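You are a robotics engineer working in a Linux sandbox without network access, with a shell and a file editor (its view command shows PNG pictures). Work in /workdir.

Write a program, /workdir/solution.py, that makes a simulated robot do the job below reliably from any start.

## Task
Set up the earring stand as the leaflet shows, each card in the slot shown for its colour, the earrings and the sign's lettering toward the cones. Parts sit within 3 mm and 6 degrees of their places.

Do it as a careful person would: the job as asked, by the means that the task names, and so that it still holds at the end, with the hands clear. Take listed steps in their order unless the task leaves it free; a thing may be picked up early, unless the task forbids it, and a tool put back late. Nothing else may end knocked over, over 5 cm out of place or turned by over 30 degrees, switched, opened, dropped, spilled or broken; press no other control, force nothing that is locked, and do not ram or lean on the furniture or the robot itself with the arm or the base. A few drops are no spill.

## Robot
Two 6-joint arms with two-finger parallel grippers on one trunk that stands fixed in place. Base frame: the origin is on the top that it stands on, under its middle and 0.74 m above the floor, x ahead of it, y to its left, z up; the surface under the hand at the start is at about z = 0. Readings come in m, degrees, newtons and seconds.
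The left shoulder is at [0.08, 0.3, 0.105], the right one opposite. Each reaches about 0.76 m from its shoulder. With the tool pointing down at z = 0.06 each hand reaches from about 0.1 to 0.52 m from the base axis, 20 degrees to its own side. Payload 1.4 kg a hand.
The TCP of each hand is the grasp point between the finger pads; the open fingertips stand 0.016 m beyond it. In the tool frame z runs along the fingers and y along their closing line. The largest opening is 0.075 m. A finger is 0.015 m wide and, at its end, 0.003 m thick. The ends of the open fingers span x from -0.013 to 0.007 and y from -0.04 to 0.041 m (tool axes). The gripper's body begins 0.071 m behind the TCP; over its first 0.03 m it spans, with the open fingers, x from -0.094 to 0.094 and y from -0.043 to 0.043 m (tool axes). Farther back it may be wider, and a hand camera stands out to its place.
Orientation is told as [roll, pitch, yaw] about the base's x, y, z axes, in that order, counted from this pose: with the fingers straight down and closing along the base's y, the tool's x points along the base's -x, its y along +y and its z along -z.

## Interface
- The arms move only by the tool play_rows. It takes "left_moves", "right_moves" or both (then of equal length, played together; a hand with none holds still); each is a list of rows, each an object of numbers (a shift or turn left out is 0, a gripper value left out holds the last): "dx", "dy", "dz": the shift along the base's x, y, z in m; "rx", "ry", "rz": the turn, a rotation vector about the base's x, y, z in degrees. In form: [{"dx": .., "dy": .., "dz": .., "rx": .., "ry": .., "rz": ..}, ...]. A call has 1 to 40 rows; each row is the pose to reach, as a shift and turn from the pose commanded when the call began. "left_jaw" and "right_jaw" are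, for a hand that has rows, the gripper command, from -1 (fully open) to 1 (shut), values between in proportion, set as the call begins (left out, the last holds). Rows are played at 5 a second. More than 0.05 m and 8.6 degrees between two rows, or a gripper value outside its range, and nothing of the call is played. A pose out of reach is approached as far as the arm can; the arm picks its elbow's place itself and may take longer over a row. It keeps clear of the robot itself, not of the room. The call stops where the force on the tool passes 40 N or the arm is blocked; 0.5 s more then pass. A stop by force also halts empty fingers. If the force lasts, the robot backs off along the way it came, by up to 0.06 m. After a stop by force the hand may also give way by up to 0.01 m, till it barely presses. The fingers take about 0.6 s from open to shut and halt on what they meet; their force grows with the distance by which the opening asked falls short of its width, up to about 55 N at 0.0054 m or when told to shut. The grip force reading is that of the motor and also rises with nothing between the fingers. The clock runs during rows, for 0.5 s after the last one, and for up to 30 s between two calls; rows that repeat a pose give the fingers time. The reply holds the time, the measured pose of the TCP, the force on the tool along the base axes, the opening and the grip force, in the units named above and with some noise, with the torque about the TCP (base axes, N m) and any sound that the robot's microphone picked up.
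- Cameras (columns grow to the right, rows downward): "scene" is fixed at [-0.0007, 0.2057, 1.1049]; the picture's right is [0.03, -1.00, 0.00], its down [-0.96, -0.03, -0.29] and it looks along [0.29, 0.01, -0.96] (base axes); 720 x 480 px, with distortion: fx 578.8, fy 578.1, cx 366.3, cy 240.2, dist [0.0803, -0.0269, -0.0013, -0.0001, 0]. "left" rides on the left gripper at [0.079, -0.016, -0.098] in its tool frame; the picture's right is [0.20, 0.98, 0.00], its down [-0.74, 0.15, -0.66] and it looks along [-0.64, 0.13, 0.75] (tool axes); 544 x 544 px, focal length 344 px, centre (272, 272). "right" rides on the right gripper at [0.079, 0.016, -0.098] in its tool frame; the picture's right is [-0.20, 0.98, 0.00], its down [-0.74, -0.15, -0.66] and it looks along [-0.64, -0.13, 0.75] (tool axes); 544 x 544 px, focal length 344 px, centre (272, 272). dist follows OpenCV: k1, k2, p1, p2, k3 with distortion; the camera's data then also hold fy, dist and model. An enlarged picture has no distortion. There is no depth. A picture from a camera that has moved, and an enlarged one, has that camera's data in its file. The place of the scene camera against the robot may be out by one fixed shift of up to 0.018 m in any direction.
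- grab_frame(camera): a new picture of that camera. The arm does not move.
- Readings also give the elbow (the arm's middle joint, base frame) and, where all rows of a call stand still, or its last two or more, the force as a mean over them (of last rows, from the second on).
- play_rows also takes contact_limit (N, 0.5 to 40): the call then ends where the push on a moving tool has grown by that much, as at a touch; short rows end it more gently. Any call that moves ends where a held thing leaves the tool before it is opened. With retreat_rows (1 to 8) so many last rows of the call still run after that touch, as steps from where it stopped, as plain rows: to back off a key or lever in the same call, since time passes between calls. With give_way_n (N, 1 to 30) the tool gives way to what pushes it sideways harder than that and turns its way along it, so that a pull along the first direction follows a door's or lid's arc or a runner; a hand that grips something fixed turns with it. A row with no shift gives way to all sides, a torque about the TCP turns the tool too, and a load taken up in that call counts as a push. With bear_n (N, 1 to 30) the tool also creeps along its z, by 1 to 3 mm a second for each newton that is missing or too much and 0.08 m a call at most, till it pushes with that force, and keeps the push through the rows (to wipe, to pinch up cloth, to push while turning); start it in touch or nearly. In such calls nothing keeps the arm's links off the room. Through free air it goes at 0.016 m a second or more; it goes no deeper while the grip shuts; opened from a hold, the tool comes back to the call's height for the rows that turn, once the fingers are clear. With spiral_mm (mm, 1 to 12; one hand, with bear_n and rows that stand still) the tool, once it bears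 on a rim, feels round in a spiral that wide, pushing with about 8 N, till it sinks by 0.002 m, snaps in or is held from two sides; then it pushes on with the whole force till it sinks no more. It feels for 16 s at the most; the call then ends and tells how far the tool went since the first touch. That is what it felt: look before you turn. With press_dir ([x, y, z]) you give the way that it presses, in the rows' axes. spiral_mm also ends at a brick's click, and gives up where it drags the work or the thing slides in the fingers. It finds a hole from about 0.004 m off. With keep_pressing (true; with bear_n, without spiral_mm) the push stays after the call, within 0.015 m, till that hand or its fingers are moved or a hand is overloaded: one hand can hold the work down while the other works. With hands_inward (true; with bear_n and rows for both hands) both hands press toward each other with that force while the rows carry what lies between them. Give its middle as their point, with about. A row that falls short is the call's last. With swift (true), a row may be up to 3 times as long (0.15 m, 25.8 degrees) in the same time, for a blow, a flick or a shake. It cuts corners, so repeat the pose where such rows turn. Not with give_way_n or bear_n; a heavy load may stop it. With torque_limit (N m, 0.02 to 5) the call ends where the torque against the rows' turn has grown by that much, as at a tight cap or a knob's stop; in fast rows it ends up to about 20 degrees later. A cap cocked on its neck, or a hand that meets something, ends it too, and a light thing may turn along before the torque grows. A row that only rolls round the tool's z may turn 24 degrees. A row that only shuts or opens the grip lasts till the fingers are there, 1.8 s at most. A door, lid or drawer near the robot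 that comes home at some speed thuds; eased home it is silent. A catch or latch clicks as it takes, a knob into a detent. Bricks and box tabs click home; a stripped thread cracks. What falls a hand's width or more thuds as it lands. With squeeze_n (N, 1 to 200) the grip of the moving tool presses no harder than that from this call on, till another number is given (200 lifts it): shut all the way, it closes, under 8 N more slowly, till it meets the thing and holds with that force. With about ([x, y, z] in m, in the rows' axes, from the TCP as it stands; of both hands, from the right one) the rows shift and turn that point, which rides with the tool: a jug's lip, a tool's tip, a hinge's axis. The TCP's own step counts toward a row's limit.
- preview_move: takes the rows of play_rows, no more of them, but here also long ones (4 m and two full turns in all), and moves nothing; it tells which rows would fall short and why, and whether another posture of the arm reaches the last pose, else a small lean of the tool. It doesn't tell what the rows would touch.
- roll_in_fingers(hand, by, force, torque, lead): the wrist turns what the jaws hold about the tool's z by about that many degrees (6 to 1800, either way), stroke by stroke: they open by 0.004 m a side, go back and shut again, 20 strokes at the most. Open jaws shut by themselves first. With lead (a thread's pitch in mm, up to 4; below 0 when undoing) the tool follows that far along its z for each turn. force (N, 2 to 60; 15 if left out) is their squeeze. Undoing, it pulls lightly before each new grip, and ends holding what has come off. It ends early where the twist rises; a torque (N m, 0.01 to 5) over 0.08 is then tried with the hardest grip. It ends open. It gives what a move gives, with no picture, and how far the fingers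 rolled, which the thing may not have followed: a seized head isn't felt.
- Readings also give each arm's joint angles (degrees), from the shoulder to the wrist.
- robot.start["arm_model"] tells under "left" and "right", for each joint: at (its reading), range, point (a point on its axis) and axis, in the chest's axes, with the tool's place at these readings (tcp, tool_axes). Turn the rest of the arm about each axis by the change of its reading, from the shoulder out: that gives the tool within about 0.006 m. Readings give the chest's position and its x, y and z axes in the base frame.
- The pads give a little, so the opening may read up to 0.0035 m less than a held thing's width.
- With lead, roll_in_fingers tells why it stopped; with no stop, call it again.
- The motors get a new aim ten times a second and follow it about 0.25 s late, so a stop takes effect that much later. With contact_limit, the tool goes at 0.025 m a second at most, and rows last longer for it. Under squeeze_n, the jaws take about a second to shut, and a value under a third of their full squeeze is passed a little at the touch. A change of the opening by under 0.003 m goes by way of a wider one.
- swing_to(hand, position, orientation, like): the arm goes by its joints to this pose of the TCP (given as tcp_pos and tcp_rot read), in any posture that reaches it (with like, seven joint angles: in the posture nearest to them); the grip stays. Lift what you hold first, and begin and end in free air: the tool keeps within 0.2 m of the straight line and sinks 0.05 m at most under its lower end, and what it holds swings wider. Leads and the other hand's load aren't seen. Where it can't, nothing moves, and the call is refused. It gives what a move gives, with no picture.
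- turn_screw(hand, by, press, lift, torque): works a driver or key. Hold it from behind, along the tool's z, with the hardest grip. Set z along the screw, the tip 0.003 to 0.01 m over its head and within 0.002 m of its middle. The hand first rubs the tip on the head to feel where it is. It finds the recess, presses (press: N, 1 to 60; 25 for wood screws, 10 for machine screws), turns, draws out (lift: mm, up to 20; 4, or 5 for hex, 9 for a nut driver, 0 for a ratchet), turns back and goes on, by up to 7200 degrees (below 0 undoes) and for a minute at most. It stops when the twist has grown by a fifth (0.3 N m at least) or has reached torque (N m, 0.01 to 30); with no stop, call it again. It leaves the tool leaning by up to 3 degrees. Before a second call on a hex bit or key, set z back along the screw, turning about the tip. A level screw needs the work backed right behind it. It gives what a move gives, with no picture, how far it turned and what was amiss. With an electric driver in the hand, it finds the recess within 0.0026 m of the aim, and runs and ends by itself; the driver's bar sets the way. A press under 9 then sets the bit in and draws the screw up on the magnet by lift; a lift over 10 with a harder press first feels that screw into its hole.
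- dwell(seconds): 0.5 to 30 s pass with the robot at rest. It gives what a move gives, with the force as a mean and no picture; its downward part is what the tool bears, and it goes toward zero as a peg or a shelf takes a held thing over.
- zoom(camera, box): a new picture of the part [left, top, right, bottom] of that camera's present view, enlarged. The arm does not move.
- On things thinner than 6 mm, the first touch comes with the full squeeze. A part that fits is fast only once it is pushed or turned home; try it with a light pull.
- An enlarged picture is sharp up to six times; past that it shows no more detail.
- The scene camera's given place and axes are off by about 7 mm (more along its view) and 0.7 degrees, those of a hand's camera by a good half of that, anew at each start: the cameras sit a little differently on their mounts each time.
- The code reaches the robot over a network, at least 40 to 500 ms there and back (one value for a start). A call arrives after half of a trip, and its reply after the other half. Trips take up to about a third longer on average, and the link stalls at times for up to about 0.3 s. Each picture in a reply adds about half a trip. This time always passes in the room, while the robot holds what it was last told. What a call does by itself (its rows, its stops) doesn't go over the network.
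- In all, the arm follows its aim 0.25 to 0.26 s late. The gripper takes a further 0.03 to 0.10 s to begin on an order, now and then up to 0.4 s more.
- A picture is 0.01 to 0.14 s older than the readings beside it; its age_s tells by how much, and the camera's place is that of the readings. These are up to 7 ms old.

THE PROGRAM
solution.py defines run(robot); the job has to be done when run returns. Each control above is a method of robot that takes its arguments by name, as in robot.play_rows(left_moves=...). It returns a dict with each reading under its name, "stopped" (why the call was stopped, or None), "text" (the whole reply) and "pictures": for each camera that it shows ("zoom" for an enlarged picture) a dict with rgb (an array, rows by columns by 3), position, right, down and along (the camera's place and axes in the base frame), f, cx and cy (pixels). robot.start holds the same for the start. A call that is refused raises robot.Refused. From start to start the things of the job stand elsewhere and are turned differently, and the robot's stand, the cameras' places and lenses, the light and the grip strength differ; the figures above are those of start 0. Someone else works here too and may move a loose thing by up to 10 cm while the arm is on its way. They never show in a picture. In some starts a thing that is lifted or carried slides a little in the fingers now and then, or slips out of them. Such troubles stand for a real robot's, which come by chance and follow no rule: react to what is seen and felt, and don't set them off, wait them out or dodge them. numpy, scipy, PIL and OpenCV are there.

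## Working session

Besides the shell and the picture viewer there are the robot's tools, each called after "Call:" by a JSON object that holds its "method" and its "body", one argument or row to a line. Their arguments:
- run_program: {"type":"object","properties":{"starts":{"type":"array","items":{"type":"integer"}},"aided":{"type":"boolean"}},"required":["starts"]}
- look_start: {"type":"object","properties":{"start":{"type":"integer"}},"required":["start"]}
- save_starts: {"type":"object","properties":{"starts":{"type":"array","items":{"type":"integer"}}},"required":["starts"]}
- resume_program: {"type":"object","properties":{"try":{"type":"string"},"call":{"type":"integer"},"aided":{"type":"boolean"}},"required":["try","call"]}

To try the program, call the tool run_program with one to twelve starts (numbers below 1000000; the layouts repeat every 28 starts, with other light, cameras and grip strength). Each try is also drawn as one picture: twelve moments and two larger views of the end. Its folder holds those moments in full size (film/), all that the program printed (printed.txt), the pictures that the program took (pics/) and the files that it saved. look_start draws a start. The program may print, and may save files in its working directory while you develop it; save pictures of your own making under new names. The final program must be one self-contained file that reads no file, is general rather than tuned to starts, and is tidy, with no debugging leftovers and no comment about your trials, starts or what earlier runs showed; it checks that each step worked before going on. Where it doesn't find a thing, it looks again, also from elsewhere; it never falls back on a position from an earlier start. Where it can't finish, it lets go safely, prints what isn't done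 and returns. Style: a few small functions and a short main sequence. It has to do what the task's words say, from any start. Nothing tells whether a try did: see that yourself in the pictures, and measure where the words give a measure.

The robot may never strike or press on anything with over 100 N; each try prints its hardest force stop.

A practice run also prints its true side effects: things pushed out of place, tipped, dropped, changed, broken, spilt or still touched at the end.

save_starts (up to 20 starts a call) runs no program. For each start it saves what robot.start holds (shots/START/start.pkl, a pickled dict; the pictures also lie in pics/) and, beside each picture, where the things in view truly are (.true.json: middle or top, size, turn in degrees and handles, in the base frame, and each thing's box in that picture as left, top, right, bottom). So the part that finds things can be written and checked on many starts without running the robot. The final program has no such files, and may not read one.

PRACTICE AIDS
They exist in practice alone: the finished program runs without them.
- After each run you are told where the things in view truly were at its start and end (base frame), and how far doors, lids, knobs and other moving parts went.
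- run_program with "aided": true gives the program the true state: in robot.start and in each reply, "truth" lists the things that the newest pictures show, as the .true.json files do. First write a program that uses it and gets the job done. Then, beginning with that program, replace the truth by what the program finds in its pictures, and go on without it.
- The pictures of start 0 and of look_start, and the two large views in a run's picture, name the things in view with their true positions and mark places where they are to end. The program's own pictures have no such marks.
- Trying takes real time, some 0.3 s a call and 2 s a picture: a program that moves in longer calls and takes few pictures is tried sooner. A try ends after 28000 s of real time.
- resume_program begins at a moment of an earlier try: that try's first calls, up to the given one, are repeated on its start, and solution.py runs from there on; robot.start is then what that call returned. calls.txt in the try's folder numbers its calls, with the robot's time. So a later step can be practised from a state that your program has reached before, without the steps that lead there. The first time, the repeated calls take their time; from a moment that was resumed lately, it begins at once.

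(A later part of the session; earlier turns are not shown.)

```bash
cd /workdir; cat src/p9_job.py
```

```text
# ---------------------------------------------------------------- handling a part

FINGERTIPS = np.array([[0, 0, 0.016], [-0.02, 0, -0.01]])
SWAY = 0.011


def best_opening(bench, arm, q, width):
    """The opening around a part that leaves the fingers most room."""
    openings = np.minimum(width + np.array([0.005, 0.008, 0.012, 0.018, 0.026]), FULL_OPENING)
    gaps = gauge(bench, arm, skip=[arm.load])(np.tile(q, (len(openings), 1)), openings)
    return openings[np.argmax(np.minimum(gaps, (openings - width) / 2) + 0.05 * openings)]


def expect(bench, view, thing, *others):
    """Corrects the belief by a picture, which must not show that the first of these things has gone."""
    least = 0.45 * (not thing.trusted) if thing.parent else 0.1 if thing.trusted else GOOD_MATCH
    if observe(bench, view, thing, *others).get(thing, 1) < least:
        raise Trouble(f"the {thing.name} isn't where it was")


def holds(arm, width):
    """Whether the opening fits a part of that width; a card is too thin for it to tell."""
    return 0.6 * width - 0.0015 < arm.opening < 1.1 * width + 0.003


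def check_load(bench, arm):
    """Learns from a picture how the load lies in the fingers, and makes sure that it is still there."""
    part = arm.load
    match = observe(bench, hand_view(bench, arm), part) if holds(arm, arm.width) else None
    if match is None or arm.opening < 0.0005 and match.get(part, 1) < 0.25 + 0.2 * bool(part.failures and arm.opening < 0.00025):
        lose_load(arm)
        raise Trouble(f"the {part.name} isn't in the hand")
    return match


def take(bench, part, arm, grip, turn=EYE):
    """Closes the hand on the part, wherever that is; in a seat, the fingers bring it to this turn."""
    def goal():
        return (seat_pose(bench, part, part.seat) @ turn if part.seat else part.pose()) @ grip.pose

    set_jaws(bench, arm, best_opening(bench, arm, arm.solve(goal()), grip.width + SWAY * bool(part.seat)))
    lookout = arm.solve(goal() @ shift(y=-0.028 * arm.side, z=-0.055))
    if joint_room(lookout) > 2 and gauge(bench, arm)(lookout[None])[0] > 0.012:
        travel(bench, arm, lookout)
    else:
        travel(bench, arm, arm.solve(goal()), short=0.06)
    expect(bench, hand_view(bench, arm), part)
    travel(bench, arm, arm.solve(goal()))
    if not part.parent:
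        expect(bench, hand_view(bench, arm), part)
    if settle(bench, arm, goal(), FINGERTIPS, 0.0012, 3) > 0.005:
        raise Trouble(f"the hand didn't get to the {part.name}")
    if standoff(part, grip) > SHALLOW:
        glide(bench, arm, goal() @ shift(z=standoff(part, grip)[0] - 0.01), touching=True)
    off = change(EYE, inv(arm.pose()) @ goal()) * [1, 0, 1, 0, 1, 0]
    part.trusted, part.slots = False, [part.pose()] * bool(part.parent and part.parent not in bench.arms)
    set_jaws(bench, arm, 0, squeeze_n=40)
    if not holds(arm, grip.width):
        raise Trouble(f"the hand missed the {part.name}")
    part.put(arm, twist(off), (1, 0.4, 1, 0.7, 1.5, 0.7), inv(grip.pose))
    arm.load, arm.width, part.seat = part, grip.width, None


def let_go(bench, arm):
    opening = best_opening(bench, arm, arm.q, max(arm.opening, arm.width))
    arm.load = None
    set_jaws(bench, arm, opening)
    step_back(bench, arm)


def pick_up(bench, part, step):
    park(bench, bench.other(step.arm), goal=step.arm.solve(part.pose() @ step.grip.pose))
    rise = lift(part) + MM
    take(bench, part, step.arm, step.grip)
    glide(bench, step.arm, shift(z=rise) @ step.arm.pose())
    check_load(bench, step.arm)


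def drag(bench, part):
    """Sets a shut hand on a part that can't be gripped where it lies, and draws it toward open ground."""
    slides = plan_slides(bench, part)
    cost, arm, pose, move = min((plan_drag(bench, part, arm, *slides) for arm in bench.arms), key=lambda plan: plan[0])
    if cost == np.inf:
        raise NoWay(f"the {part.name} can't be reached")
    park(bench, bench.other(arm), goal=arm.solve(pose))
    set_jaws(bench, arm, 0)
    touch = inv(part.pose()) @ pose
    travel(bench, arm, arm.solve(shift(z=0.008) @ pose))
    expect(bench, hand_view(bench, arm), part)
    pressed = shift(z=-0.012) @ part.pose() @ touch
    drawn = shift(*move + 0.012 * move / norm(move) * [1, 1, 0]) @ pressed
    drive(bench, arm, arm.solve(np.array(line(arm.pose(), pressed, 0.004) + line(pressed, drawn, 0.004))), touching=True)
    glide(bench, arm, shift(z=0.015) @ arm.pose(), touching=True)
    part.last, part.pivot = part.middle() + move, None


def display(bench, arm, facing):
    """Holds the load above the table so that the scene camera looks at it from this direction."""
    q, view = random_postures(60000), View(bench.overview, bench.camera, [], [])
    poses = arm.base.pose() @ joint_frames(arm.side, q)[-1] @ inv(arm.pose()) @ arm.load.pose() @ shift(*arm.load.shape.middle)
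    local = inv(view.camera.pose()) @ poses
    costs = 5 * (local[:, :3, :3] @ facing * local[:, :3, 3]).sum(1) / norm(local[:, :3, 3], axis=1)
    costs += norm((q - arm.q) * JOINT_REACH, axis=1) + 3 * poses[:, 2, 3]
    costs += 9 * ~(view.inside(view.project(local[:, :3, 3]), 60) & in_reach(poses[:, :3, 3]))
    k = np.argsort(costs)[:1500]
    k = k[np.argsort(-gauge(bench, arm, load_points(arm))(q[k]).clip(None, 0.03), kind="stable")[:40]]
    for i in k:
        points = apply(poses[i], arm.load.shape.grid - arm.load.shape.middle)
        costs[i] += 6 * sum(behind(view.eye(), *spheres, points).mean() for spheres in (arm.spheres(q[i]), bench.other(arm).spheres()))
    travel(bench, arm, q[k[costs[k].argmin()]])


def turn_right(bench, part):
    """Shows a part that had fallen to the cameras till its marks tell which way round it is."""
    arm, marks = part.parent, part.kind.marks
    view, scores = hand_view(bench, arm), np.zeros(len(marks.flips))
    for count in range(7):
        observe(bench, view, part)
        scores += [mark_score(view, marks, part.pose() @ flip) for flip in marks.flips]
        flip = marks.flips[np.argmax(scores + 0.02 * rng.random(len(scores)))]
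        if scores.max() > max(np.sort(scores)[-2] + 0.15, 0.17):
            part.rest, part.fallen = part.rest @ flip, False
            return
        facing, radius = flip[:3, :3] @ marks.facing, 0.02 + norm(part.shape.high - part.shape.low) / 2
        if count % 3 == 2:
            view = look_at(bench, apply(part.pose(), part.shape.corners), 0.12 + radius, 2 * part.pose()[:3, :3] @ facing)
        else:
            park(bench, bench.other(arm))
            display(bench, arm, facing)
            view = scene_view(bench, part.middle(), radius)
    raise Trouble(f"it can't be told which way round the {part.name} is")


def hand_over(bench, part, step):
    giver = part.parent
    park(bench, step.arm, goal=step.meeting)
    travel(bench, giver, step.meeting)
    part.doubt((0.7, 0.1, 0.7, 0.2, 1, 0.2))
    take(bench, part, step.arm, step.grip)
    let_go(bench, giver)


def occupant(bench, seat):
    return next((part for part in bench.parts if part.seat is seat), None)


def seat_pose(bench, part, seat):
    """Where the part belongs, given how its supports truly stand."""
    pose, supports = bench.plinth.pose() @ seat.pose, [occupant(bench, support) for support in seat.supports]
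    if not supports or None in supports:
        return pose
    mates = apply(pose, part.kind.mates)
    moves = np.array([apply(thing.pose() @ inv(thing.frame() @ thing.rest), mate[None])[0] - mate for thing, mate in zip(supports, mates)])
    across = mates[1] - mates[0]
    return changed(pose, np.r_[moves.mean(0), np.cross(across, moves[1] - moves[0]) / (across @ across)])


def tipping(mates, degrees):
    """Raises the second of two mating points about the first."""
    axis = np.cross(mates[-1] - mates[0], [0, 0, 1])
    return changed(shift(*mates[0]), np.r_[0, 0, 0, axis / (norm(axis) + 1e-9) * degrees * RAD]) @ shift(*-mates[0])


def insert(bench, part, seat, turn):
    """Rubs the held part into its seat in small circles; a long tab goes in corner first."""
    arm, kind = part.parent, part.kind
    mates = apply(inv(arm.pose()) @ part.pose(), kind.mates)

    def tool(height, aside=(0, 0), tip=0, inward=0):
        lean = shift(*inward * (corners[-1] - corners[0])) @ tipping(corners, tip)
        return shift(z=height) @ seat_pose(bench, part, seat) @ shift(*aside) @ lean @ turn @ inv(part.pose()) @ arm.pose()

    def heights():
        return off_by(part.pose(), seat_pose(bench, part, seat) @ turn, kind.mates)[:, 2]

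    def look(*doubtful):
        if check_load(bench, arm).get(bench.plinth, 0) > 0.8:
            observe(bench, scene_view(bench, part.middle(), 0.17), *doubtful)
        else:
            expect(bench, scene_view(bench, part.middle(), 0.17), bench.plinth, *doubtful)

    def rub(rim, radius, tip):
        t = np.linspace(0, 1, 24 if radius > 2 else 10 if radius > 1 else 5)
        angles = np.arange(len(t)) + rng.random() * 7
        circle = np.c_[np.cos(angles), np.sin(angles) * (1 - 0.13 * tip)] * np.interp(t, [0, 0.15, 0.55, 0.8, 1], [0, 1, 1, 0.3, 0])[:, None]
        poses = [tool(max(rim - np.interp(u, [0, 0.15, 0.6, 1], [-1, 2, 6, 8]) * MM, -0.004), radius * MM * aside,
                      tip * np.interp(u, [0.7, 0.9], [1, 0]), tip / 100 * np.interp(u, [0.5, 0.7, 0.9, 1], [1, -1, -1, 0]))
                 for u, aside in zip(t, circle)]
        drive(bench, arm, arm.solve(np.array(poses)), touching=True)
        return heights().mean() < rim - 0.0045

    part.slots.append(seat_pose(bench, part, seat))
    corners = kind.mates[np.argsort(norm(mates, axis=1))]
    if joint_room(arm.solve(tool(kind.rise, tip=kind.tip))) < 3:
        corners = corners[::-1]
    park(bench, bench.other(arm), goal=arm.solve(tool(kind.rise)))
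    travel(bench, arm, arm.solve(tool(kind.rise)), short=0.025)
    part.doubt((0.7, 0.1, 0.7, 0.2, 1, 0.2))
    look()
    travel(bench, arm, arm.solve(tool(kind.rise, tip=kind.tip, inward=kind.tip / 100)))
    rim = kind.depth
    for attempt in range(8):
        if attempt % 2 == 0:
            look(*[part] * bool(attempt or part is bench.sign and part.failures))
        settle(bench, arm, tool(rim + 0.004, tip=kind.tip, inward=kind.tip / 100), mates, 0.001, 2)
        sinking = rub(rim, kind.rub[attempt % len(kind.rub)], kind.tip)
        while sinking and heights().max() > 0.001:
            sinking = rub(heights().mean(), 1, 0)
        part.doubt((0.7, 0.1, 0.7, 0.2, 1, 0.2))
        if heights().max() < 0.0025 + 0.0004 * attempt:
            check_load(bench, arm)
            if heights().max() < 0.004 + 0.0004 * attempt:
                return
        rim = kind.depth if kind.tip else min(kind.depth, heights().max() + 0.002)
        glide(bench, arm, shift(z=rim + 0.004 - heights().mean()) @ arm.pose(), touching=True)
    raise Trouble(f"the {part.name} didn't go in")


def misplacement(bench, part):
    return norm(off_by(part.pose(), seat_pose(bench, part, part.seat), part.kind.mates), axis=1).max()


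def confirm_seat(bench, part, view):
    """Makes sure that the part sits in its seat: by this view, or else by views from close by."""
    unlike, credit = [], 0
    for count in range(4):
        match = observe(bench, close_view(bench, part, unlike) if count else view, part).get(part, 0)
        off = misplacement(bench, part)
        credit += int(match > 0.75 - 0.04 * count and off < 0.003) - int(match > GOOD_MATCH and off > 0.006)
        if credit > 0:
            return
        if count < 3:
            part.put(bench.plinth, part.seat.pose, part.kind.play)
    part.seat = None
    raise Trouble(f"the {part.name} doesn't sit in its place")


def prop_up(bench, card, seat):
    """Sets a held card's foot against the front wall of its slot, so that the weight of its earrings holds it upright there."""
    arm, place = card.parent, seat_pose(bench, card, seat)
    hold, off = inv(card.pose()) @ arm.pose(), change(EYE, inv(place) @ card.pose())
    if abs(off[1]) > 0.004:
        return
    leans = np.linspace(-1.3 * RAD, off[3], 6)
    tools = place @ twist(np.array([(off[0], 0, off[2], lean, off[4], 0) for lean in leans])) @ hold
    q = arm.solve(tools)
    tool = tools[np.argmax([*(joint_room(q) > 0.5)[:-1] & (gauge(bench, arm)(np.nan_to_num(q[:-1])) > 0.001), True])]
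    for ahead in np.arange(1, 3.5, 0.5) * MM:
        glide(bench, arm, shift(*MM * UP - ahead * place[:3, 1]) @ tool, touching=True)
        if (inv(place) @ card.pose())[1, 3] < -0.00095:
            break


def release(bench, part, seat):
    """Leaves the held part in the seat that it has reached."""
    arm = part.parent
    if part in bench.cards.values():
        prop_up(bench, part, seat)
    part.put(bench.plinth, seat.pose, part.kind.play)
    bench.plinth.trusted = False
    if seat.spare:
        lay(part, part.pose(), FLAT.spread)
        let_go(bench, arm)
        return expect(bench, hand_view(bench, arm), part)
    part.seat = seat
    let_go(bench, arm)
    confirm_seat(bench, part, hand_view(bench, arm))


def leaning_cards(bench, cards, limit):
    """Those of a row of cards that lean by more than the limit, as seen aslant from both sides."""
    points = np.vstack([apply(card.pose(), card.shape.corners[:8]) for card in cards])
    for card in cards:
        about_rim = np.array([0, card.kind.depth, 0, 1, 0, 0]) * 3 * RAD
        card.doubt((0.3, 0.2, 0, 0, 0, 0.3))
        bench.belief.cov[card.block, card.block] += np.outer(about_rim, about_rim)
    for side in (-0.7, 0.7):
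        with suppress(Trouble):
            observe(bench, look_at(bench, points, 0.24, bench.plinth.pose()[:3, :3] @ [side, -0.8, 0.5]), *cards)
    return [card for card in cards if abs(card.pose()[2, 1]) > limit * RAD]


# ---------------------------------------------------------------- the job

def relocate(bench, thing):
    """Makes sure of a thing's place. If it has gone, tries the slots that it was near, and then looks all around."""
    fallen = thing.kind and (thing.parent or not thing.found())
    if thing.found():
        thing.last = thing.middle()
        thing.trusted = inspect(bench, thing, 1 + bool(fallen)) and (fallen or norm(thing.middle() - thing.last) < 0.005)
        if thing.trusted:
            return
        if fallen and thing.parent is not bench.table:
            thing.slots.append(thing.frame() @ thing.rest)
    for pose in thing.slots[::-1][:3]:
        if norm(thing.put(bench.table, pose, (2, 2, 2, 4, 2, 2)).middle() - thing.last) < 0.06 and inspect(bench, thing, 2):
            return
    thing.pivot = None
    if fallen:
        thing.rests, thing.fallen = thing.kind.falls, bool(thing.kind.marks)
    search(bench, [thing], thing.last, 0.1, 0.17 + 0.4 * norm(thing.shape.high - thing.shape.low))
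    thing.slots = []


def recheck(bench, part):
    """Takes a close look at a mounted part, and finds out where it is if it has left its seat."""
    try:
        confirm_seat(bench, part, close_view(bench, part, []))
    except Trouble as trouble:
        print("Checking again:", trouble)
        if not part.seat:
            relocate(bench, part)


def check_base(bench, base):
    """Finds the plinth or a board anew if it has been moved. Till then its last place stays an obstacle."""
    pose = base.pose()
    try:
        if observe(bench, scene_view(bench, base.middle(), 0.25), base).get(base, 0) < 0.75:
            relocate(bench, base)
    finally:
        if not base.found():
            lay(base, pose, FLAT.spread)


def recover(bench, part):
    """Brings the hands and the belief back into a known state after trouble."""
    for arm in bench.arms:
        with suppress(Trouble):
            if arm.load and arm.load.parent is arm:
                check_load(bench, arm)
        with suppress(Trouble):
            if not arm.load or arm.load.parent is not arm:
                let_go(bench, arm)
    for arm in 2 * sorted(bench.arms, key=lambda arm: bool(arm.load)):
        with suppress(Trouble):
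            park(bench, arm)
    lost = not part.found()
    if lost:
        relocate(bench, part)
    for base in (bench.plinth, bench.card_board, bench.part_board):
        if base in (bench.plinth, part.parent):
            check_base(bench, base)
    if len(part.failures) == 3 and not any(arm.load for arm in bench.arms):
        calibrate(bench)
    if part.seat:
        recheck(bench, part)
    elif part.parent not in bench.arms and not lost:
        relocate(bench, part)


def choose(bench, options):
    """The part that is in a hand, or else one that is easy to mount, with its route and how that ends."""
    held = [option for option in options if option[0].parent in bench.arms]
    plans = []
    for part, seats in held or sorted(options, key=lambda option: len(option[0].failures)):
        plans.append((part, *(plan_route(bench, part, seats) if part.found() else (None, None, np.inf))))
        if plans[-1][-1] < (5 if len(options) < 3 else 25):
            break
    return min(plans, key=lambda plan: plan[-1])[:-1]


def mount(bench, part, route, ending):
    """Takes the part along its route and into a seat, or to a spare place where it can be gripped better."""
    step = route[0] if route else None
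    try:
        if route and part.parent not in bench.arms:
            pick_up(bench, part, step)
        if part.fallen and part.parent in bench.arms:
            return turn_right(bench, part)
        if not route and part.found() and not part.parent:
            drag(bench, part)
        if not route:
            raise Trouble(f"no way to its place was found for the {part.name}")
        for step in route[1:]:
            hand_over(bench, part, step)
        insert(bench, part, *ending)
        release(bench, part, ending[0])
    except FAULTS as trouble:
        print("Trying again:", trouble)
        part.failures += [(step.arm, step.grip.pose)] if step else []
        recover(bench, part)


def straighten(bench, card):
    """Grips a card that leans in its slot, and sets it upright. Tells whether a hand can get at it."""
    seat, grips = card.seat, pick(card.kind.grips, (card.kind.grips.cost < MAKESHIFT) & (card.kind.grips.width < 0.002))
    ways, wide = [], grips._replace(width=grips.width + SWAY)
    for arm in bench.arms:
        for lean in (0, -2, 2):
            turn = shift(y=-0.0006) @ rot("x", lean)
            costs = 2 * abs(lean) + pose_costs(bench, arm, card, wide, seat_pose(bench, card, seat) @ turn, 0.002)
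            ways.append((costs.min(), arm, pick(grips, costs.argmin()), turn))
    cost, arm, grip, turn = min(ways, key=lambda way: way[0])
    if cost == np.inf:
        return False
    try:
        park(bench, bench.other(arm), goal=arm.solve(seat_pose(bench, card, seat) @ turn @ grip.pose))
        take(bench, card, arm, grip, turn)
        release(bench, card, seat)
    except FAULTS as trouble:
        print("Trying again:", trouble)
        with suppress(*FAULTS):
            recover(bench, card)
    return True


def leaflet_steps(bench):
    """The steps that the leaflet shows, each as its parts with the seats that they may take."""
    sides = [Seat(shift(x * MM, 0.0225, 0.022)) for x in SIDE_X]
    pegs = [Seat(shift(x * MM, -0.066, 0.022)) for x in PEG_X]
    lower, upper = Seat(shift(0, -0.0155, 0.047), sides), Seat(shift(0, 0.0325, 0.097), sides)
    rows = (upper, ("yellow", "blue", "orange", "black")), (lower, ("red", "white", "green", "pink"))
    return [[(side, sides) for side in bench.sides],
            *[[(rail, [seat]) for rail in bench.rails] for seat in (lower, upper)],
            *[[(bench.cards[colour], [Seat(rail.pose @ shift(x * MM, 0, 0.014), [rail, rail])]) for colour, x in zip(colours, CARD_X)]
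              for rail, colours in rows],
            [(bench.sign, [Seat(shift(0, 0.0705, 0.1795), sides)])],
            [(cone, pegs) for cone in bench.cones]]


def open_options(bench, step):
    options = [(part, [seat for seat in seats if not occupant(bench, seat)]) for part, seats in step if not part.seat]
    return [option for option in options if option[1]]


def mount_all(bench, step):
    patience = len(step) + 16
    while open_options(bench, step):
        if patience <= 0:
            raise Trouble("a step couldn't be finished")
        try:
            patience -= 1
            mount(bench, *choose(bench, open_options(bench, step)))
        except FAULTS as trouble:
            print("Trying again:", trouble)
            patience -= 8 * isinstance(trouble, NotFound)


def set_upright(bench, *rows):
    """Goes over rows of cards, each given with its limit, till no card leans by more. Later rounds allow a little more."""
    for extra in (0, 0.7, 1, 1.3):
        count = 0
        for row, limit in rows:
            cards = leaning_cards(bench, [card for card, _ in row], limit + extra)
            count += sum(straighten(bench, card) for card in cards if not any(arm.load for arm in bench.arms))
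            mount_all(bench, row)
        if not count:
            return


def assemble(bench, steps):
    """Takes the steps in order. Cards sag with time: the upper ones are set upright before the sign is in the way, and all at the end."""
    *frame, upper_row, lower_row, sign, cones = steps
    for step in (*frame, upper_row, lower_row):
        mount_all(bench, step)
    if not bench.sign.seat:
        set_upright(bench, (upper_row, 1.3))
    for step in (sign, cones):
        mount_all(bench, step)
    set_upright(bench, (upper_row, 3.1), (lower_row, 2.3))


def review(bench):
    """Looks over the finished stand from above and from the front. Tells whether every part still sits in its place."""
    unsure, toward = bench.parts, 0.6 * UP - bench.plinth.pose()[:3, 1]
    for row in (None, -0.06, 0.06):
        with suppress(Trouble):
            points = apply(bench.plinth.pose(), box((-60, 60), (-60, 60), (40, 160)) * MM + [row or 0, 0, 0])
            match = observe(bench, look_at(bench, points, 0.3, toward) if row else plain_view(bench, bench.plinth, 0.24))
            unsure = [part for part in unsure if match.get(part, 0) < 0.7 or misplacement(bench, part) > 0.003]
    for part in unsure:
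        recheck(bench, part)
    return all(part.seat for part in bench.parts)


def put_aside(bench, arm):
    """Lowers the load onto a free place and lets it go."""
    q, load = random_postures(60000), load_points(arm)
    points = apply(arm.base.pose() @ joint_frames(arm.side, q)[-1], load[::len(load) // 20 + 1])
    k = np.argsort(points[..., 2].mean(1) + 9 * ((points[..., 2].min(1) < 0.02) | ~in_reach(points).all(1)))[:2000]
    clearance = gauge(bench, arm, load)
    travel(bench, arm, q[k[np.argmax(clearance(q[k]) > 0.015)]])
    for _ in range(3):
        glide(bench, arm, shift(z=0.002 - clearance(arm.q[None])[0]) @ arm.pose(), touching=True)
    lay(arm.load, arm.load.pose(), FLAT.spread)
    let_go(bench, arm)


def clear_hands(bench):
    for arm in bench.arms:
        with suppress(*FAULTS):
            if arm.load:
                put_aside(bench, arm)
            park(bench, arm)


def run(robot):
    bench = Bench(robot)
    steps = leaflet_steps(bench)
    try:
        survey(bench)
        for _ in range(3):
            assemble(bench, steps)
            if review(bench):
                break
    except FAULTS as trouble:
        print("Giving up:", trouble)
    clear_hands(bench)
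    missing = [part.name for part in bench.parts if not part.seat]
    print("Not done: " + ", ".join(missing) if missing else "The stand is set up.")
```

View /workdir/runs/032_start280/film.png

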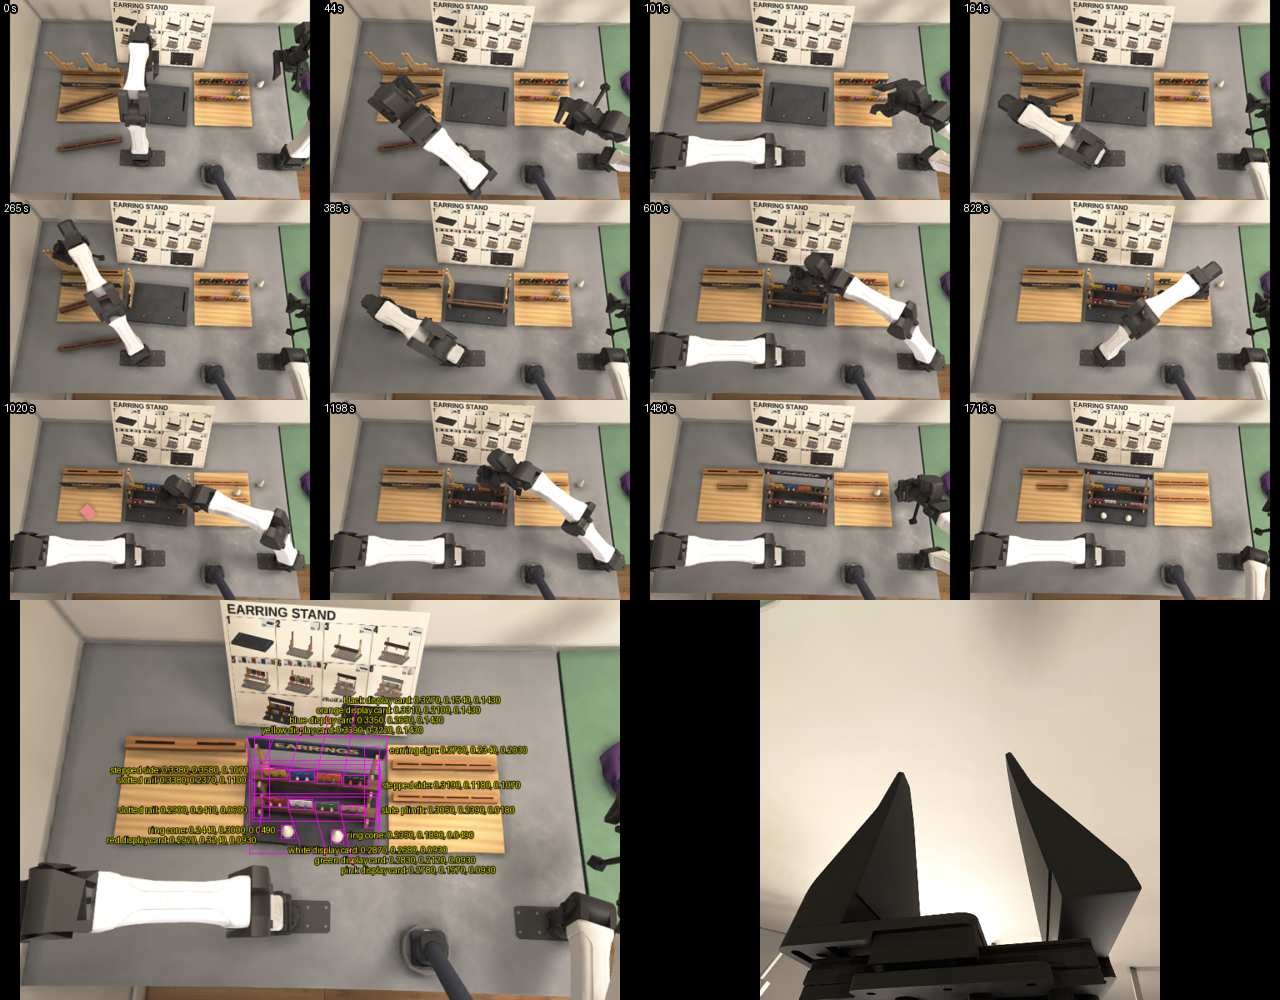

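View /workdir/runs/032_start291/film.png

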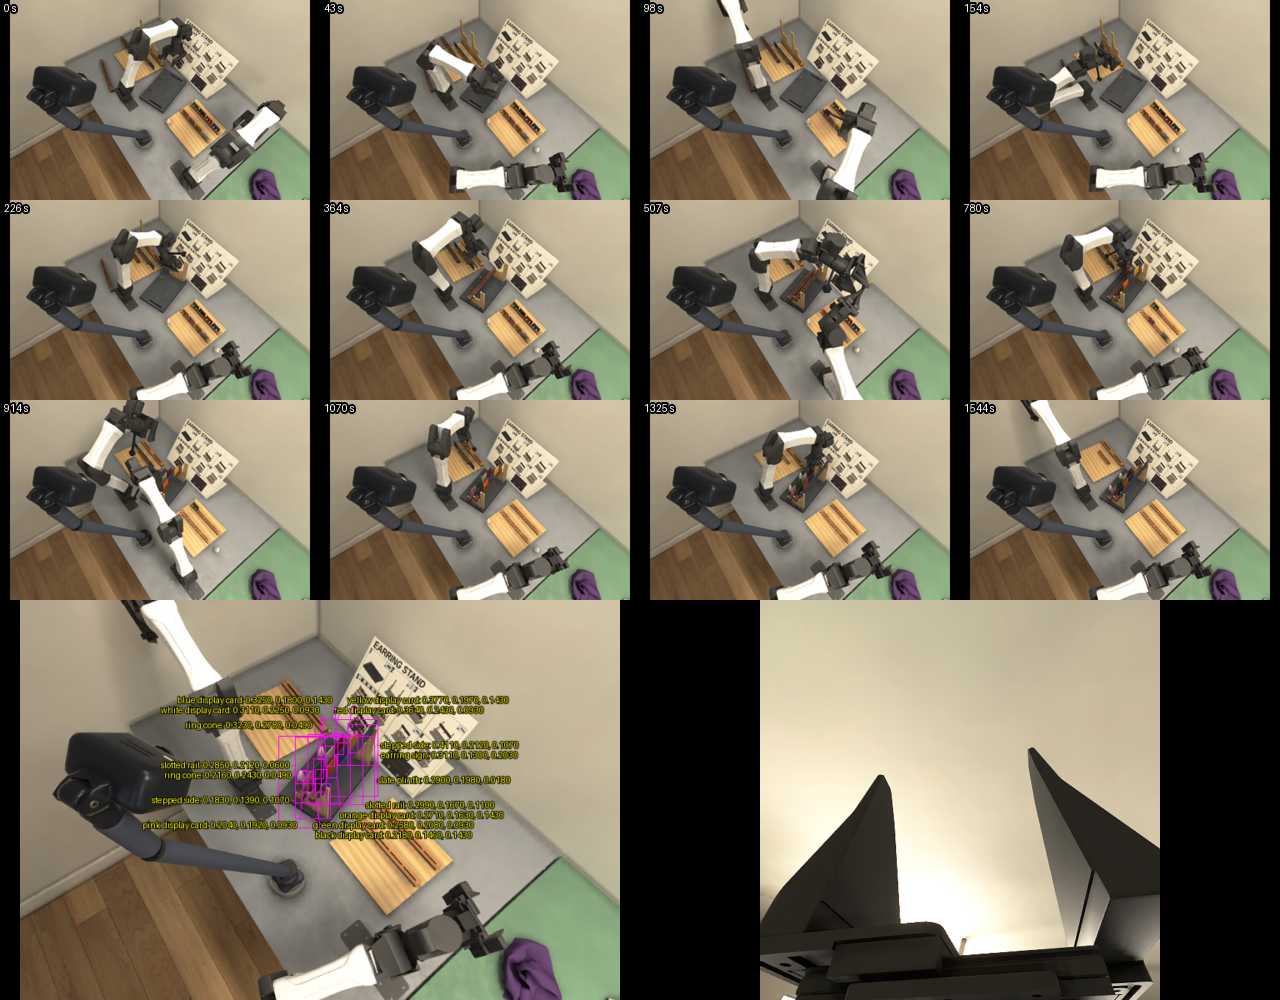

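```bash
cd /workdir; cat src/pm.py; for s in 280 282 284 285 288 289 290 291; do echo $s $(ls runs/032_start$s/pics/*.png | wc -l); done; ls runs/032_start284/pics | head -20; cat src/t4.py | head -40; nproc
```

```text
# pm.py run from to cols size: montage of the program's pictures
import sys,glob,cv2,numpy as np,os
d,a,b,c,s=sys.argv[1],*map(int,sys.argv[2:6]);n=lambda f:int(os.path.basename(f).split('_')[0]);ims=[]
for f in sorted(glob.glob(f'/workdir/runs/{d}/pics/*.png'),key=n):
    if a<=n(f)<=b: im=cv2.resize(cv2.imread(f),(s,s),interpolation=cv2.INTER_AREA);cv2.putText(im,os.path.basename(f)[:-4],(4,16),0,.5,(0,255,255),2);ims.append(im)
while len(ims)%c: ims.append(0*ims[0])
cv2.imwrite('/workdir/v/a.png',np.vstack([np.hstack(ims[i:i+c]) for i in range(0,len(ims),c)]));print(len(ims))
280 258
282 236
284 198
285 212
288 204
289 216
290 196
291 226
000_left.json
000_left.png
000_right.json
000_right.png
000_scene.json
000_scene.png
008_zoom.json
008_zoom.png
011_left.json
011_left.png
015_right.json
015_right.png
021_zoom.json
021_zoom.png
024_left.json
024_left.png
026_left.json
026_left.png
029_left.json
029_left.png
# kinematic dry run of the whole job
exec(open('/workdir/src/sim.py').read())
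import traceback
def log(*a): print(s,'%.0f'%(time.time()-t0),R.rows,R.calls,*a,flush=True)
def align(v,things,*a,**k): return {t:1 for t in things}
def slip(*a): return 0
_t=take
def take(b,p,a,g,*r): R.width=g.width;_t(b,p,a,g,*r)
def leans(c,seen=set()):
    if (s,c.name) not in seen and c.name[0] in 'yg': seen.add((s,c.name));return True
_f=find_path
def find_path(b,arm,goal):
    t=time.time()
    try: return _f(b,arm,goal)
    except Trouble: pickle.dump((b.belief,b.things,b.arms,b.fence,arm,goal),open('/tmp/fail%d.pkl'%s,'wb'));log('  FAIL path',[x.name for x in traceback.extract_stack()[-5:-2]],arm.name,arm.load and arm.load.name,why(b,arm,arm.q),'|',why(b,arm,goal),goal);raise
    finally:
        if time.time()-t>5: log('  slow %.0f'%(time.time()-t),arm.name,arm.load and arm.load.name,gauge(b,arm,load_points(arm))(np.array([arm.q,goal]))*1e3,traceback.extract_stack()[-3].name)
_p=plan_route
def plan_route(b,p,se):
    t=time.time();r=_p(b,p,se);OUT.append('%s:%s%.0f'%(p.name[:3],''.join(x.arm.name[0] for x in r[0] or [])+'@'*bool(r[1] and not any(r[1][0] is x for x in se)),r[2]));return r
def survey(b):
    fence_off(b,250)
    for a in b.arms: wake(b,a)
    from_truth(b,R.start['truth'])
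    b.cones=[c for c in b.cones if c.found()]
for _n in ("side","rail","card","sign","cone"): globals()[_n+"_kind"]=(lambda k:lambda:k)(globals()[_n+"_kind"]())
for s in map(int,sys.argv[1:]):
    t0=time.time();R=Fake(s);OUT=[]
    try: run(R)
    except Exception: print(traceback.format_exc())
    log(*OUT)
2
```

```bash
cd /workdir; export OMP_NUM_THREADS=1; awk '$2>=800 && $2<=1130' runs/032_start280/calls.txt | sed -n '1p;$p'; a=$(awk '$2>=800{print $1;exit}' runs/032_start280/calls.txt); b=$(awk '$2>=1130{print $1;exit}' runs/032_start280/calls.txt); python src/pm.py 032_start280 $a $b 10 180; grep -n "def close_view" -A22 src/p*.py; grep -n "def look_at" -A40 src/p*.py
```

```text
379 800.1 s play_rows
554 1125.2 s grab_frame
60
src/p8_find.py:99:def close_view(bench, thing, unlike):
src/p8_find.py-100-    """A view of a thing's broad face from close by; the place that it is taken from is added to unlike."""
src/p8_find.py-101-    sizes = thing.shape.high - thing.shape.low
src/p8_find.py-102-    face = thing.pose()[:3, sizes.argmin()] * (np.ptp(np.sort(sizes)[:2]) > 0.02 or bool(thing.seat))
src/p8_find.py-103-    face *= np.sign(face @ (-bench.plinth.pose()[:3, 1] if thing.seat else [-1, 0, 1]))
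src/p8_find.py-104-    view = look_at(bench, apply(thing.pose(), thing.shape.grid[::4]), 0.17 + 0.45 * sizes.max(), 0.7 * UP + 0.6 * face, unlike)
src/p8_find.py-105-    unlike.append(view.eye())
src/p8_find.py-106-    return view
src/p8_find.py-107-
src/p8_find.py-108-
src/p8_find.py-109-def inspect(bench, thing, needed=1):
src/p8_find.py-110-    """Looks at a thing from several sides. Tells whether so many views in a row agree on where it is."""
src/p8_find.py-111-    unlike, hits, misses = [], 0, 0
src/p8_find.py-112-    for _ in range(2 + needed):
src/p8_find.py-113-        before = thing.pose()
src/p8_find.py-114-        match = observe(bench, close_view(bench, thing, unlike), thing).get(thing)
src/p8_find.py-115-        if match and match > 0.7:
src/p8_find.py-116-            hits = 1 + hits * (norm(off_by(before, thing.pose(), thing.shape.corners), axis=1).mean() < 0.004)
src/p8_find.py-117-        elif match is not None:
src/p8_find.py-118-            misses += 1 + (match < 0.4)
src/p8_find.py-119-        if hits >= needed or misses >= 2:
src/p8_find.py-120-            break
src/p8_find.py-121-    return hits >= needed
src/p8_find.py:86:def look_at(bench, points, distance, toward=UP, unlike=(), arms=None):
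src/p8_find.py-87-    """A view of these points by the camera of the free hand that is placed best for it."""
src/p8_find.py-88-    options = [(*vantage(bench, arm, points, distance, toward, unlike), arm) for arm in arms or bench.arms if not arm.load]
src/p8_find.py-89-    q, _, arm = min(options, key=lambda option: option[1], default=(None,) * 3)
src/p8_find.py-90-    if q is None:
src/p8_find.py-91-        raise NoWay("no place to look from was found")
src/p8_find.py-92-    travel(bench, arm, q)
src/p8_find.py-93-    other = bench.other(arm)
src/p8_find.py-94-    if not other.load and behind(arm.camera.pose()[:3, 3], *other.spheres(), points).mean() > 0.05:
src/p8_find.py-95-        park(bench, other)
src/p8_find.py-96-    return hand_view(bench, arm)
src/p8_find.py-97-
src/p8_find.py-98-
src/p8_find.py-99-def close_view(bench, thing, unlike):
src/p8_find.py-100-    """A view of a thing's broad face from close by; the place that it is taken from is added to unlike."""
src/p8_find.py-101-    sizes = thing.shape.high - thing.shape.low
src/p8_find.py-102-    face = thing.pose()[:3, sizes.argmin()] * (np.ptp(np.sort(sizes)[:2]) > 0.02 or bool(thing.seat))
src/p8_find.py-103-    face *= np.sign(face @ (-bench.plinth.pose()[:3, 1] if thing.seat else [-1, 0, 1]))
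src/p8_find.py-104-    view = look_at(bench, apply(thing.pose(), thing.shape.grid[::4]), 0.17 + 0.45 * sizes.max(), 0.7 * UP + 0.6 * face, unlike)
src/p8_find.py-105-    unlike.append(view.eye())
src/p8_find.py-106-    return view
src/p8_find.py-107-
src/p8_find.py-108-
src/p8_find.py-109-def inspect(bench, thing, needed=1):
src/p8_find.py-110-    """Looks at a thing from several sides. Tells whether so many views in a row agree on where it is."""
src/p8_find.py-111-    unlike, hits, misses = [], 0, 0
src/p8_find.py-112-    for _ in range(2 + needed):
src/p8_find.py-113-        before = thing.pose()
src/p8_find.py-114-        match = observe(bench, close_view(bench, thing, unlike), thing).get(thing)
src/p8_find.py-115-        if match and match > 0.7:
src/p8_find.py-116-            hits = 1 + hits * (norm(off_by(before, thing.pose(), thing.shape.corners), axis=1).mean() < 0.004)
src/p8_find.py-117-        elif match is not None:
src/p8_find.py-118-            misses += 1 + (match < 0.4)
src/p8_find.py-119-        if hits >= needed or misses >= 2:
src/p8_find.py-120-            break
src/p8_find.py-121-    return hits >= needed
src/p8_find.py-122-
src/p8_find.py-123-
src/p8_find.py-124-def looks(bench, middle, spread, radius):
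src/p8_find.py-125-    """Views by the scene camera and by the hands' cameras, always of the likely places that have been seen least."""
src/p8_find.py-126-    spots = box(np.linspace(0.04, 0.62, 16), np.linspace(-0.48, 0.66, 30), [0.025])
```

View /workdir/v/a.png

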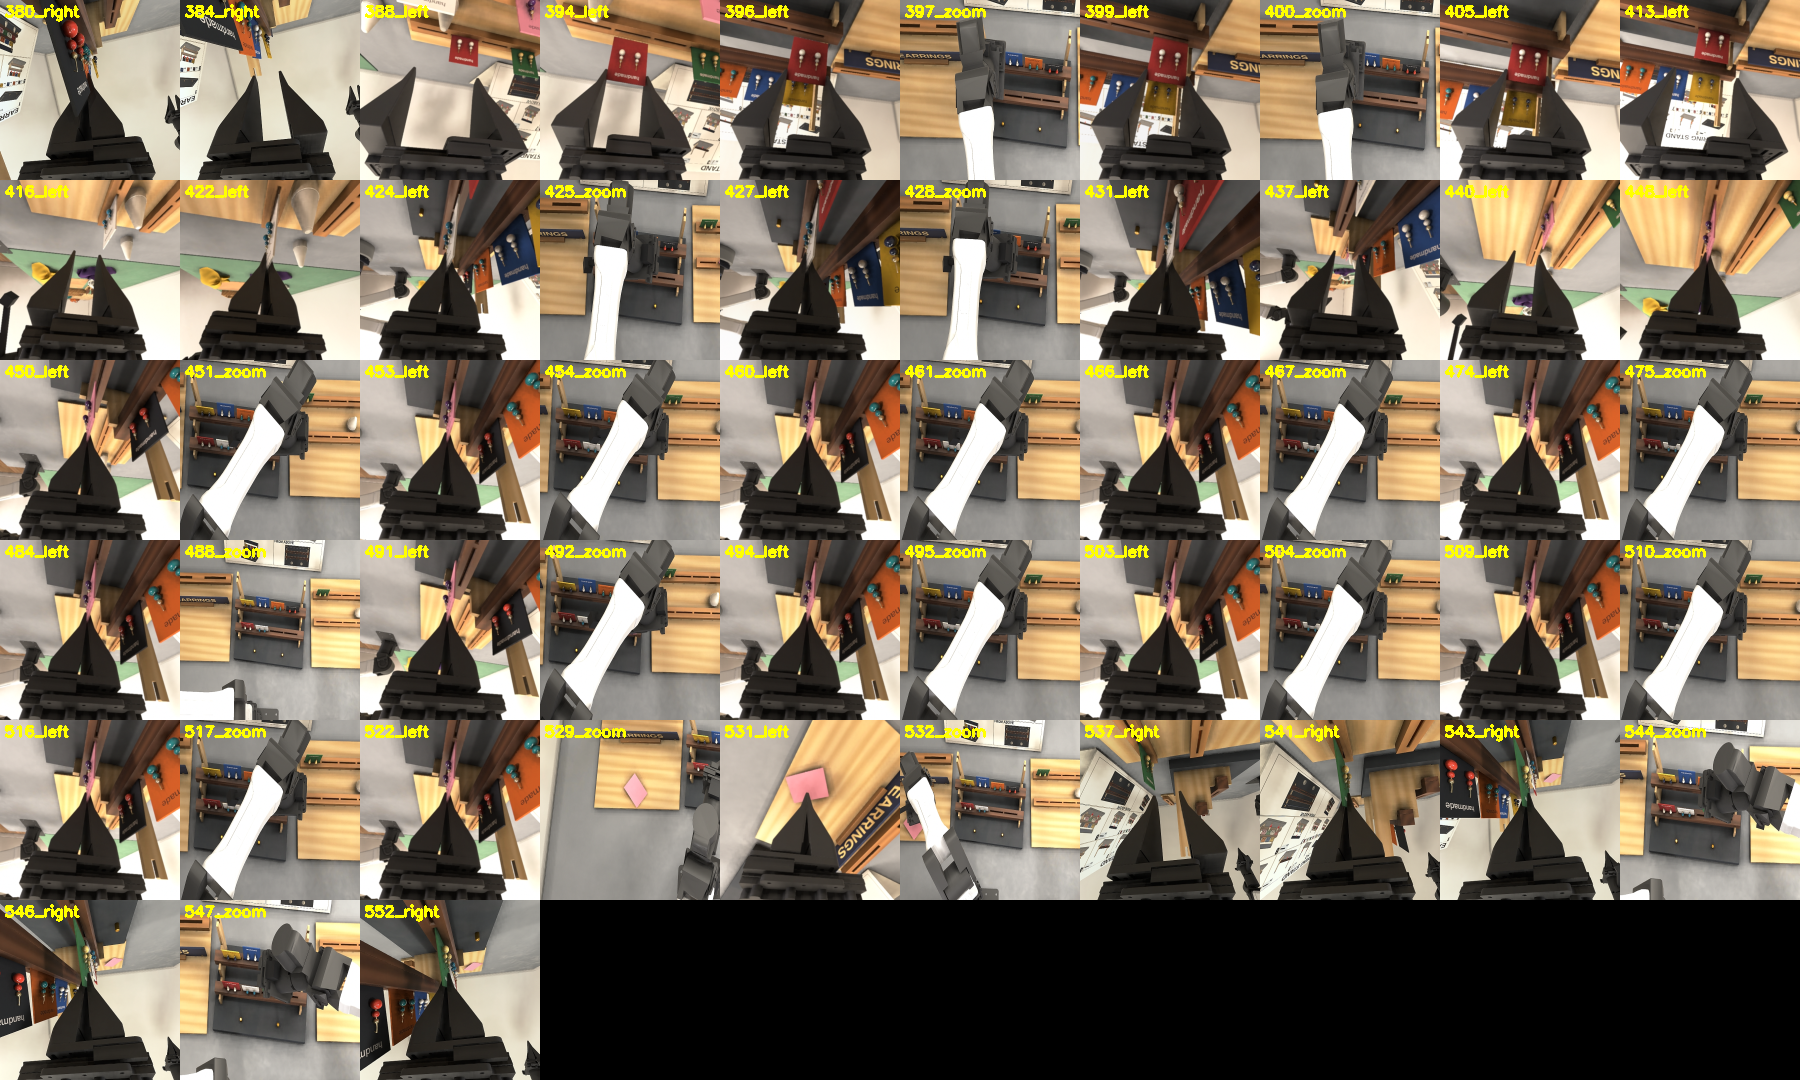

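```bash
cd /workdir; grep -n -E "didn't go in|rail" runs/031_start277/printed.txt | cut -c1-260 | sed -n '1,200p' | awk 'NR>30' | head -90
```

```text
(no output)
```

```bash
cd /workdir; grep -n "def observe" -A48 src/p*.py | cut -d- -f3- | cut -c1-200; grep -n "def rail_kind" -A28 src/p2_kit.py | cut -c1-220; cat src/debug.py | cut -c1-240 | head -70
```

```text
src/p8_find.py:31:def observe(bench, view, *wanted):
    """Corrects the belief by a picture. Tells for each thing that should show how well it matched."""
    belief, known = bench.belief, [thing for thing in bench.placed() if thing.eyes and thing is not bench.leaflet]
    match = align(view, known) if known else {}
    for thing in filter(Thing.found, wanted):
        if thing not in known or match.get(thing, 1) < GOOD_MATCH:
            match.update(align(view, [thing]))
        for spread in wider_doubts(bench, thing):
            if match.get(thing, 1) < 0.85:
                before = belief.saved()
                thing.doubt(spread)
                quality = align(view, [thing]).get(thing, 0)
                if quality > max(0.72, match[thing] + 0.15):
                    match[thing] = quality
                else:
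                    belief.x, belief.cov = before
        off = slip(view, thing) * thing.rest[:3, 0] if thing in bench.rails and match.get(thing, 0) > 0.45 else 0
        if norm(off) > 0.002:
            belief.x[thing.block][:3] += off
            thing.doubt(np.r_[2 * abs(off) / norm(off), 0, 0, 0])
            match.update(align(view, [thing], search=False))
    for thing, quality in match.items():
        thing.eyes += [view.eye()] * int(quality > GOOD_MATCH)
        if thing in bench.sides and thing.parent in match:
            match[thing.parent] = max(match[thing.parent], quality - 0.15)
    return match


def vantage(bench, arm, points, distance, toward, unlike):
    """A free posture from which the hand's camera has a good view of these points, from a new side; and its cost."""
    q = random_postures(60000)
    cameras = arm.base.pose() @ joint_frames(arm.side, q)[-1] @ arm.camera.pivot
    target, eyes = np.mean(points, 0), cameras[:, :3, 3]
    local = np.einsum("nji,nj->ni", cameras[:, :3, :3], target - eyes)
    slopes, sight = local[:, :2] / np.maximum(local[:, 2:], 1e-3), (eyes - target) / norm(local, axis=1, keepdims=True)
    costs = 4 * norm(slopes - [0, -0.3], axis=1) + 5 * abs(np.log(np.maximum(local[:, 2], 1e-3) / distance))
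    costs += 1.5 * norm((q - arm.q) * JOINT_REACH, axis=1) - 4 * sight @ toward + np.clip(q[:, 2] - 135, 0, None) / 10
    for eye in unlike:
        costs += np.clip(3 - norm(eyes - eye, axis=1) / 0.05, 0, None)
    k = np.argsort(costs)[:600]
    k = k[gauge(bench, arm, load_points(arm))(q[k]) >= 0.03][:25]
    for i in k:
        costs[i] += 6 * hidden(bench, eyes[i], points).mean()
    return (q[k[costs[k].argmin()]], costs[k].min()) if len(k) else (None, np.inf)


def hidden(bench, eye, points):
    """Which of the points have something well before them, seen from the eye."""
    depth = np.full(len(points), np.inf)

# ================= DEBUG
import pickle, time, traceback
np.set_printoptions(precision=1, suppress=True, linewidth=200)
DBG = dict(n=0, goal=None, views=[], t0=time.time(), calls=0)
LOG = open('log.txt', 'w')
def log(*a): __import__('builtins').print('[%d|%.0f|%.0f]' % (DBG['calls'], time.time() - DBG['t0'], time.process_time()), *a, flush=True, file=LOG)
def _wrap(name, before=None, after=None):
    f = globals()[name]
    def g(*a, **k):
        if before: before(*a, **k)
        r = f(*a, **k)
        if after: after(r, *a, **k)
        return r
    globals()[name] = g
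def _rel(b):
    if not DBG['goal']: return ''
    part, seat, turn = DBG['goal']
    if not part.found(): return ''
    S = seat_pose(b, part, seat); X = inv(S) @ part.pose() @ inv(turn)
    return 'rel %s' % (change(EYE, X) / UNITS)
def _obs(m, b, view, *wanted):
    DBG['n'] += 1; DBG['calls'] += 1
    cv2.imwrite('ov%03d.jpg' % DBG['n'], overlay(view, [t for t in b.placed() if t is not b.table]), [1, 88])
    DBG['views'].append(dict(n=DBG['n'], png=cv2.imencode('.jpg', view.image.astype(np.uint8), [1, 96])[1], f=view.f, c=view.centre, T=view.camera.pose(), cam=view.camera.name,
        things=[(t.name, t.pose(), t.parent.name if t.parent else None) for t in view.things if t.found()], spheres=[a.spheres() for a in b.arms]))
    log('  ov%d' % DBG['n'], view.camera.name, ' '.join('%s%s%.0f' % ('*' * (t in wanted), t.name[:4], x * 100) for t, x in m.items()), _rel(b))
_wrap('observe', after=_obs)
_drive = drive
def drive(b, arm, postures, touching=False):
    try: _drive(b, arm, postures, touching)
    finally:
        r = DBG['reply']; T = joint_frames(arm.side, postures[-1])[-1]
        log('    ', arm.name[0], len(postures), traceback.extract_stack()[-2].name, 'err', change(T, arm.reading)[:3] / MM, 'F', r[arm.name + '_wrist_force'], 'op %.1f' % (arm.opening * 1e3), _rel(b), r['stopped'] or '', *[l for l in r['tex
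def _sj(r, b, arm, o, **k): log('     jaws', arm.name[0], '%.1f -> %.1f' % (o * 1e3, arm.opening * 1e3), DBG['reply'][arm.name + '_gripper_force'])
_wrap('set_jaws', after=_sj)
_read = Arm.read
def _rd(self, reply): DBG['reply'] = reply; DBG['calls'] += self.side > 0 and self.q is not None; _read(self, reply)
Arm.read = _rd
def _ins(b, part, seat, turn): DBG['goal'] = part, seat, turn; log('INSERT', part.name)
_wrap('insert', before=_ins)
def _tk(b, part, arm, grip, *a): DBG['goal'] = None; log('fric', arm.friction * 10, 'bias', arm.bias * 10); log('TAKE', part.name, arm.name, 'at', grip.pose[:3, 3] * 1e3, 'z', grip.pose[:3, 2], 'x', grip.pose[:3, 0])
_wrap('take', before=_tk)

def _vt(t):
    T = t.pose(); return '%s yaw %.0f up %.2f' % (t.middle() * 1e3, np.degrees(np.arctan2(T[1, 0], T[0, 0])), T[2, 2])
_spot = spot
def spot(view, things, guesses=()):
    r = _spot(view, things, guesses); log('   spotted', *[t.name + ' ' + _vt(t) for t in r]); return r
_wrap('best_fit', after=lambda r, v, t, g: log('     fit', t.name, '%.2f' % r.score))
_wrap('assign', after=lambda r, c: log('   assign', r))
_wrap('inspect', after=lambda r, b, t, *a: log('   inspected', t.name, r, _vt(t)))
_wrap('sort_cards', after=lambda r, b: log('CARDS', [c for c in sorted(b.cards, key=lambda c: (b.cards[c].pivot[1, 3], b.cards[c].pivot[0, 3]))]))
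_wrap('plan_route', after=lambda r, b, p, s: log('ROUTE', p.name, r[0] and [x.arm.name for x in r[0]], '%.1f' % r[2]))
def _rec(b, p): DBG['goal'] = None; log('RECOVER', p.name, [(f.name, f.lineno) for f in traceback.extract_tb(__import__('sys').exc_info()[2])][-6:])
_wrap('recover', before=_rec)
_print = print
def print(*a, **k):
    _print(*a, **k)
    if 'file' not in k: log('PRINT', *a)
    if isinstance(a[-1], Exception) and not isinstance(a[-1], Trouble): log('FAULT', traceback.format_exc())
def _sv(r, b):
    for t in [b.plinth] + b.rails + b.cones: log('FOUND', t.name, _vt(t))
    log('SURVEYED')
    if globals().get('ONLY_SURVEY'): raise Trouble('survey only')
_wrap('survey', after=_sv)
_run = run
def run(robot):
    try: _run(robot)
    except Exception: log(traceback.format_exc()); _print(traceback.format_exc()[-600:])
```

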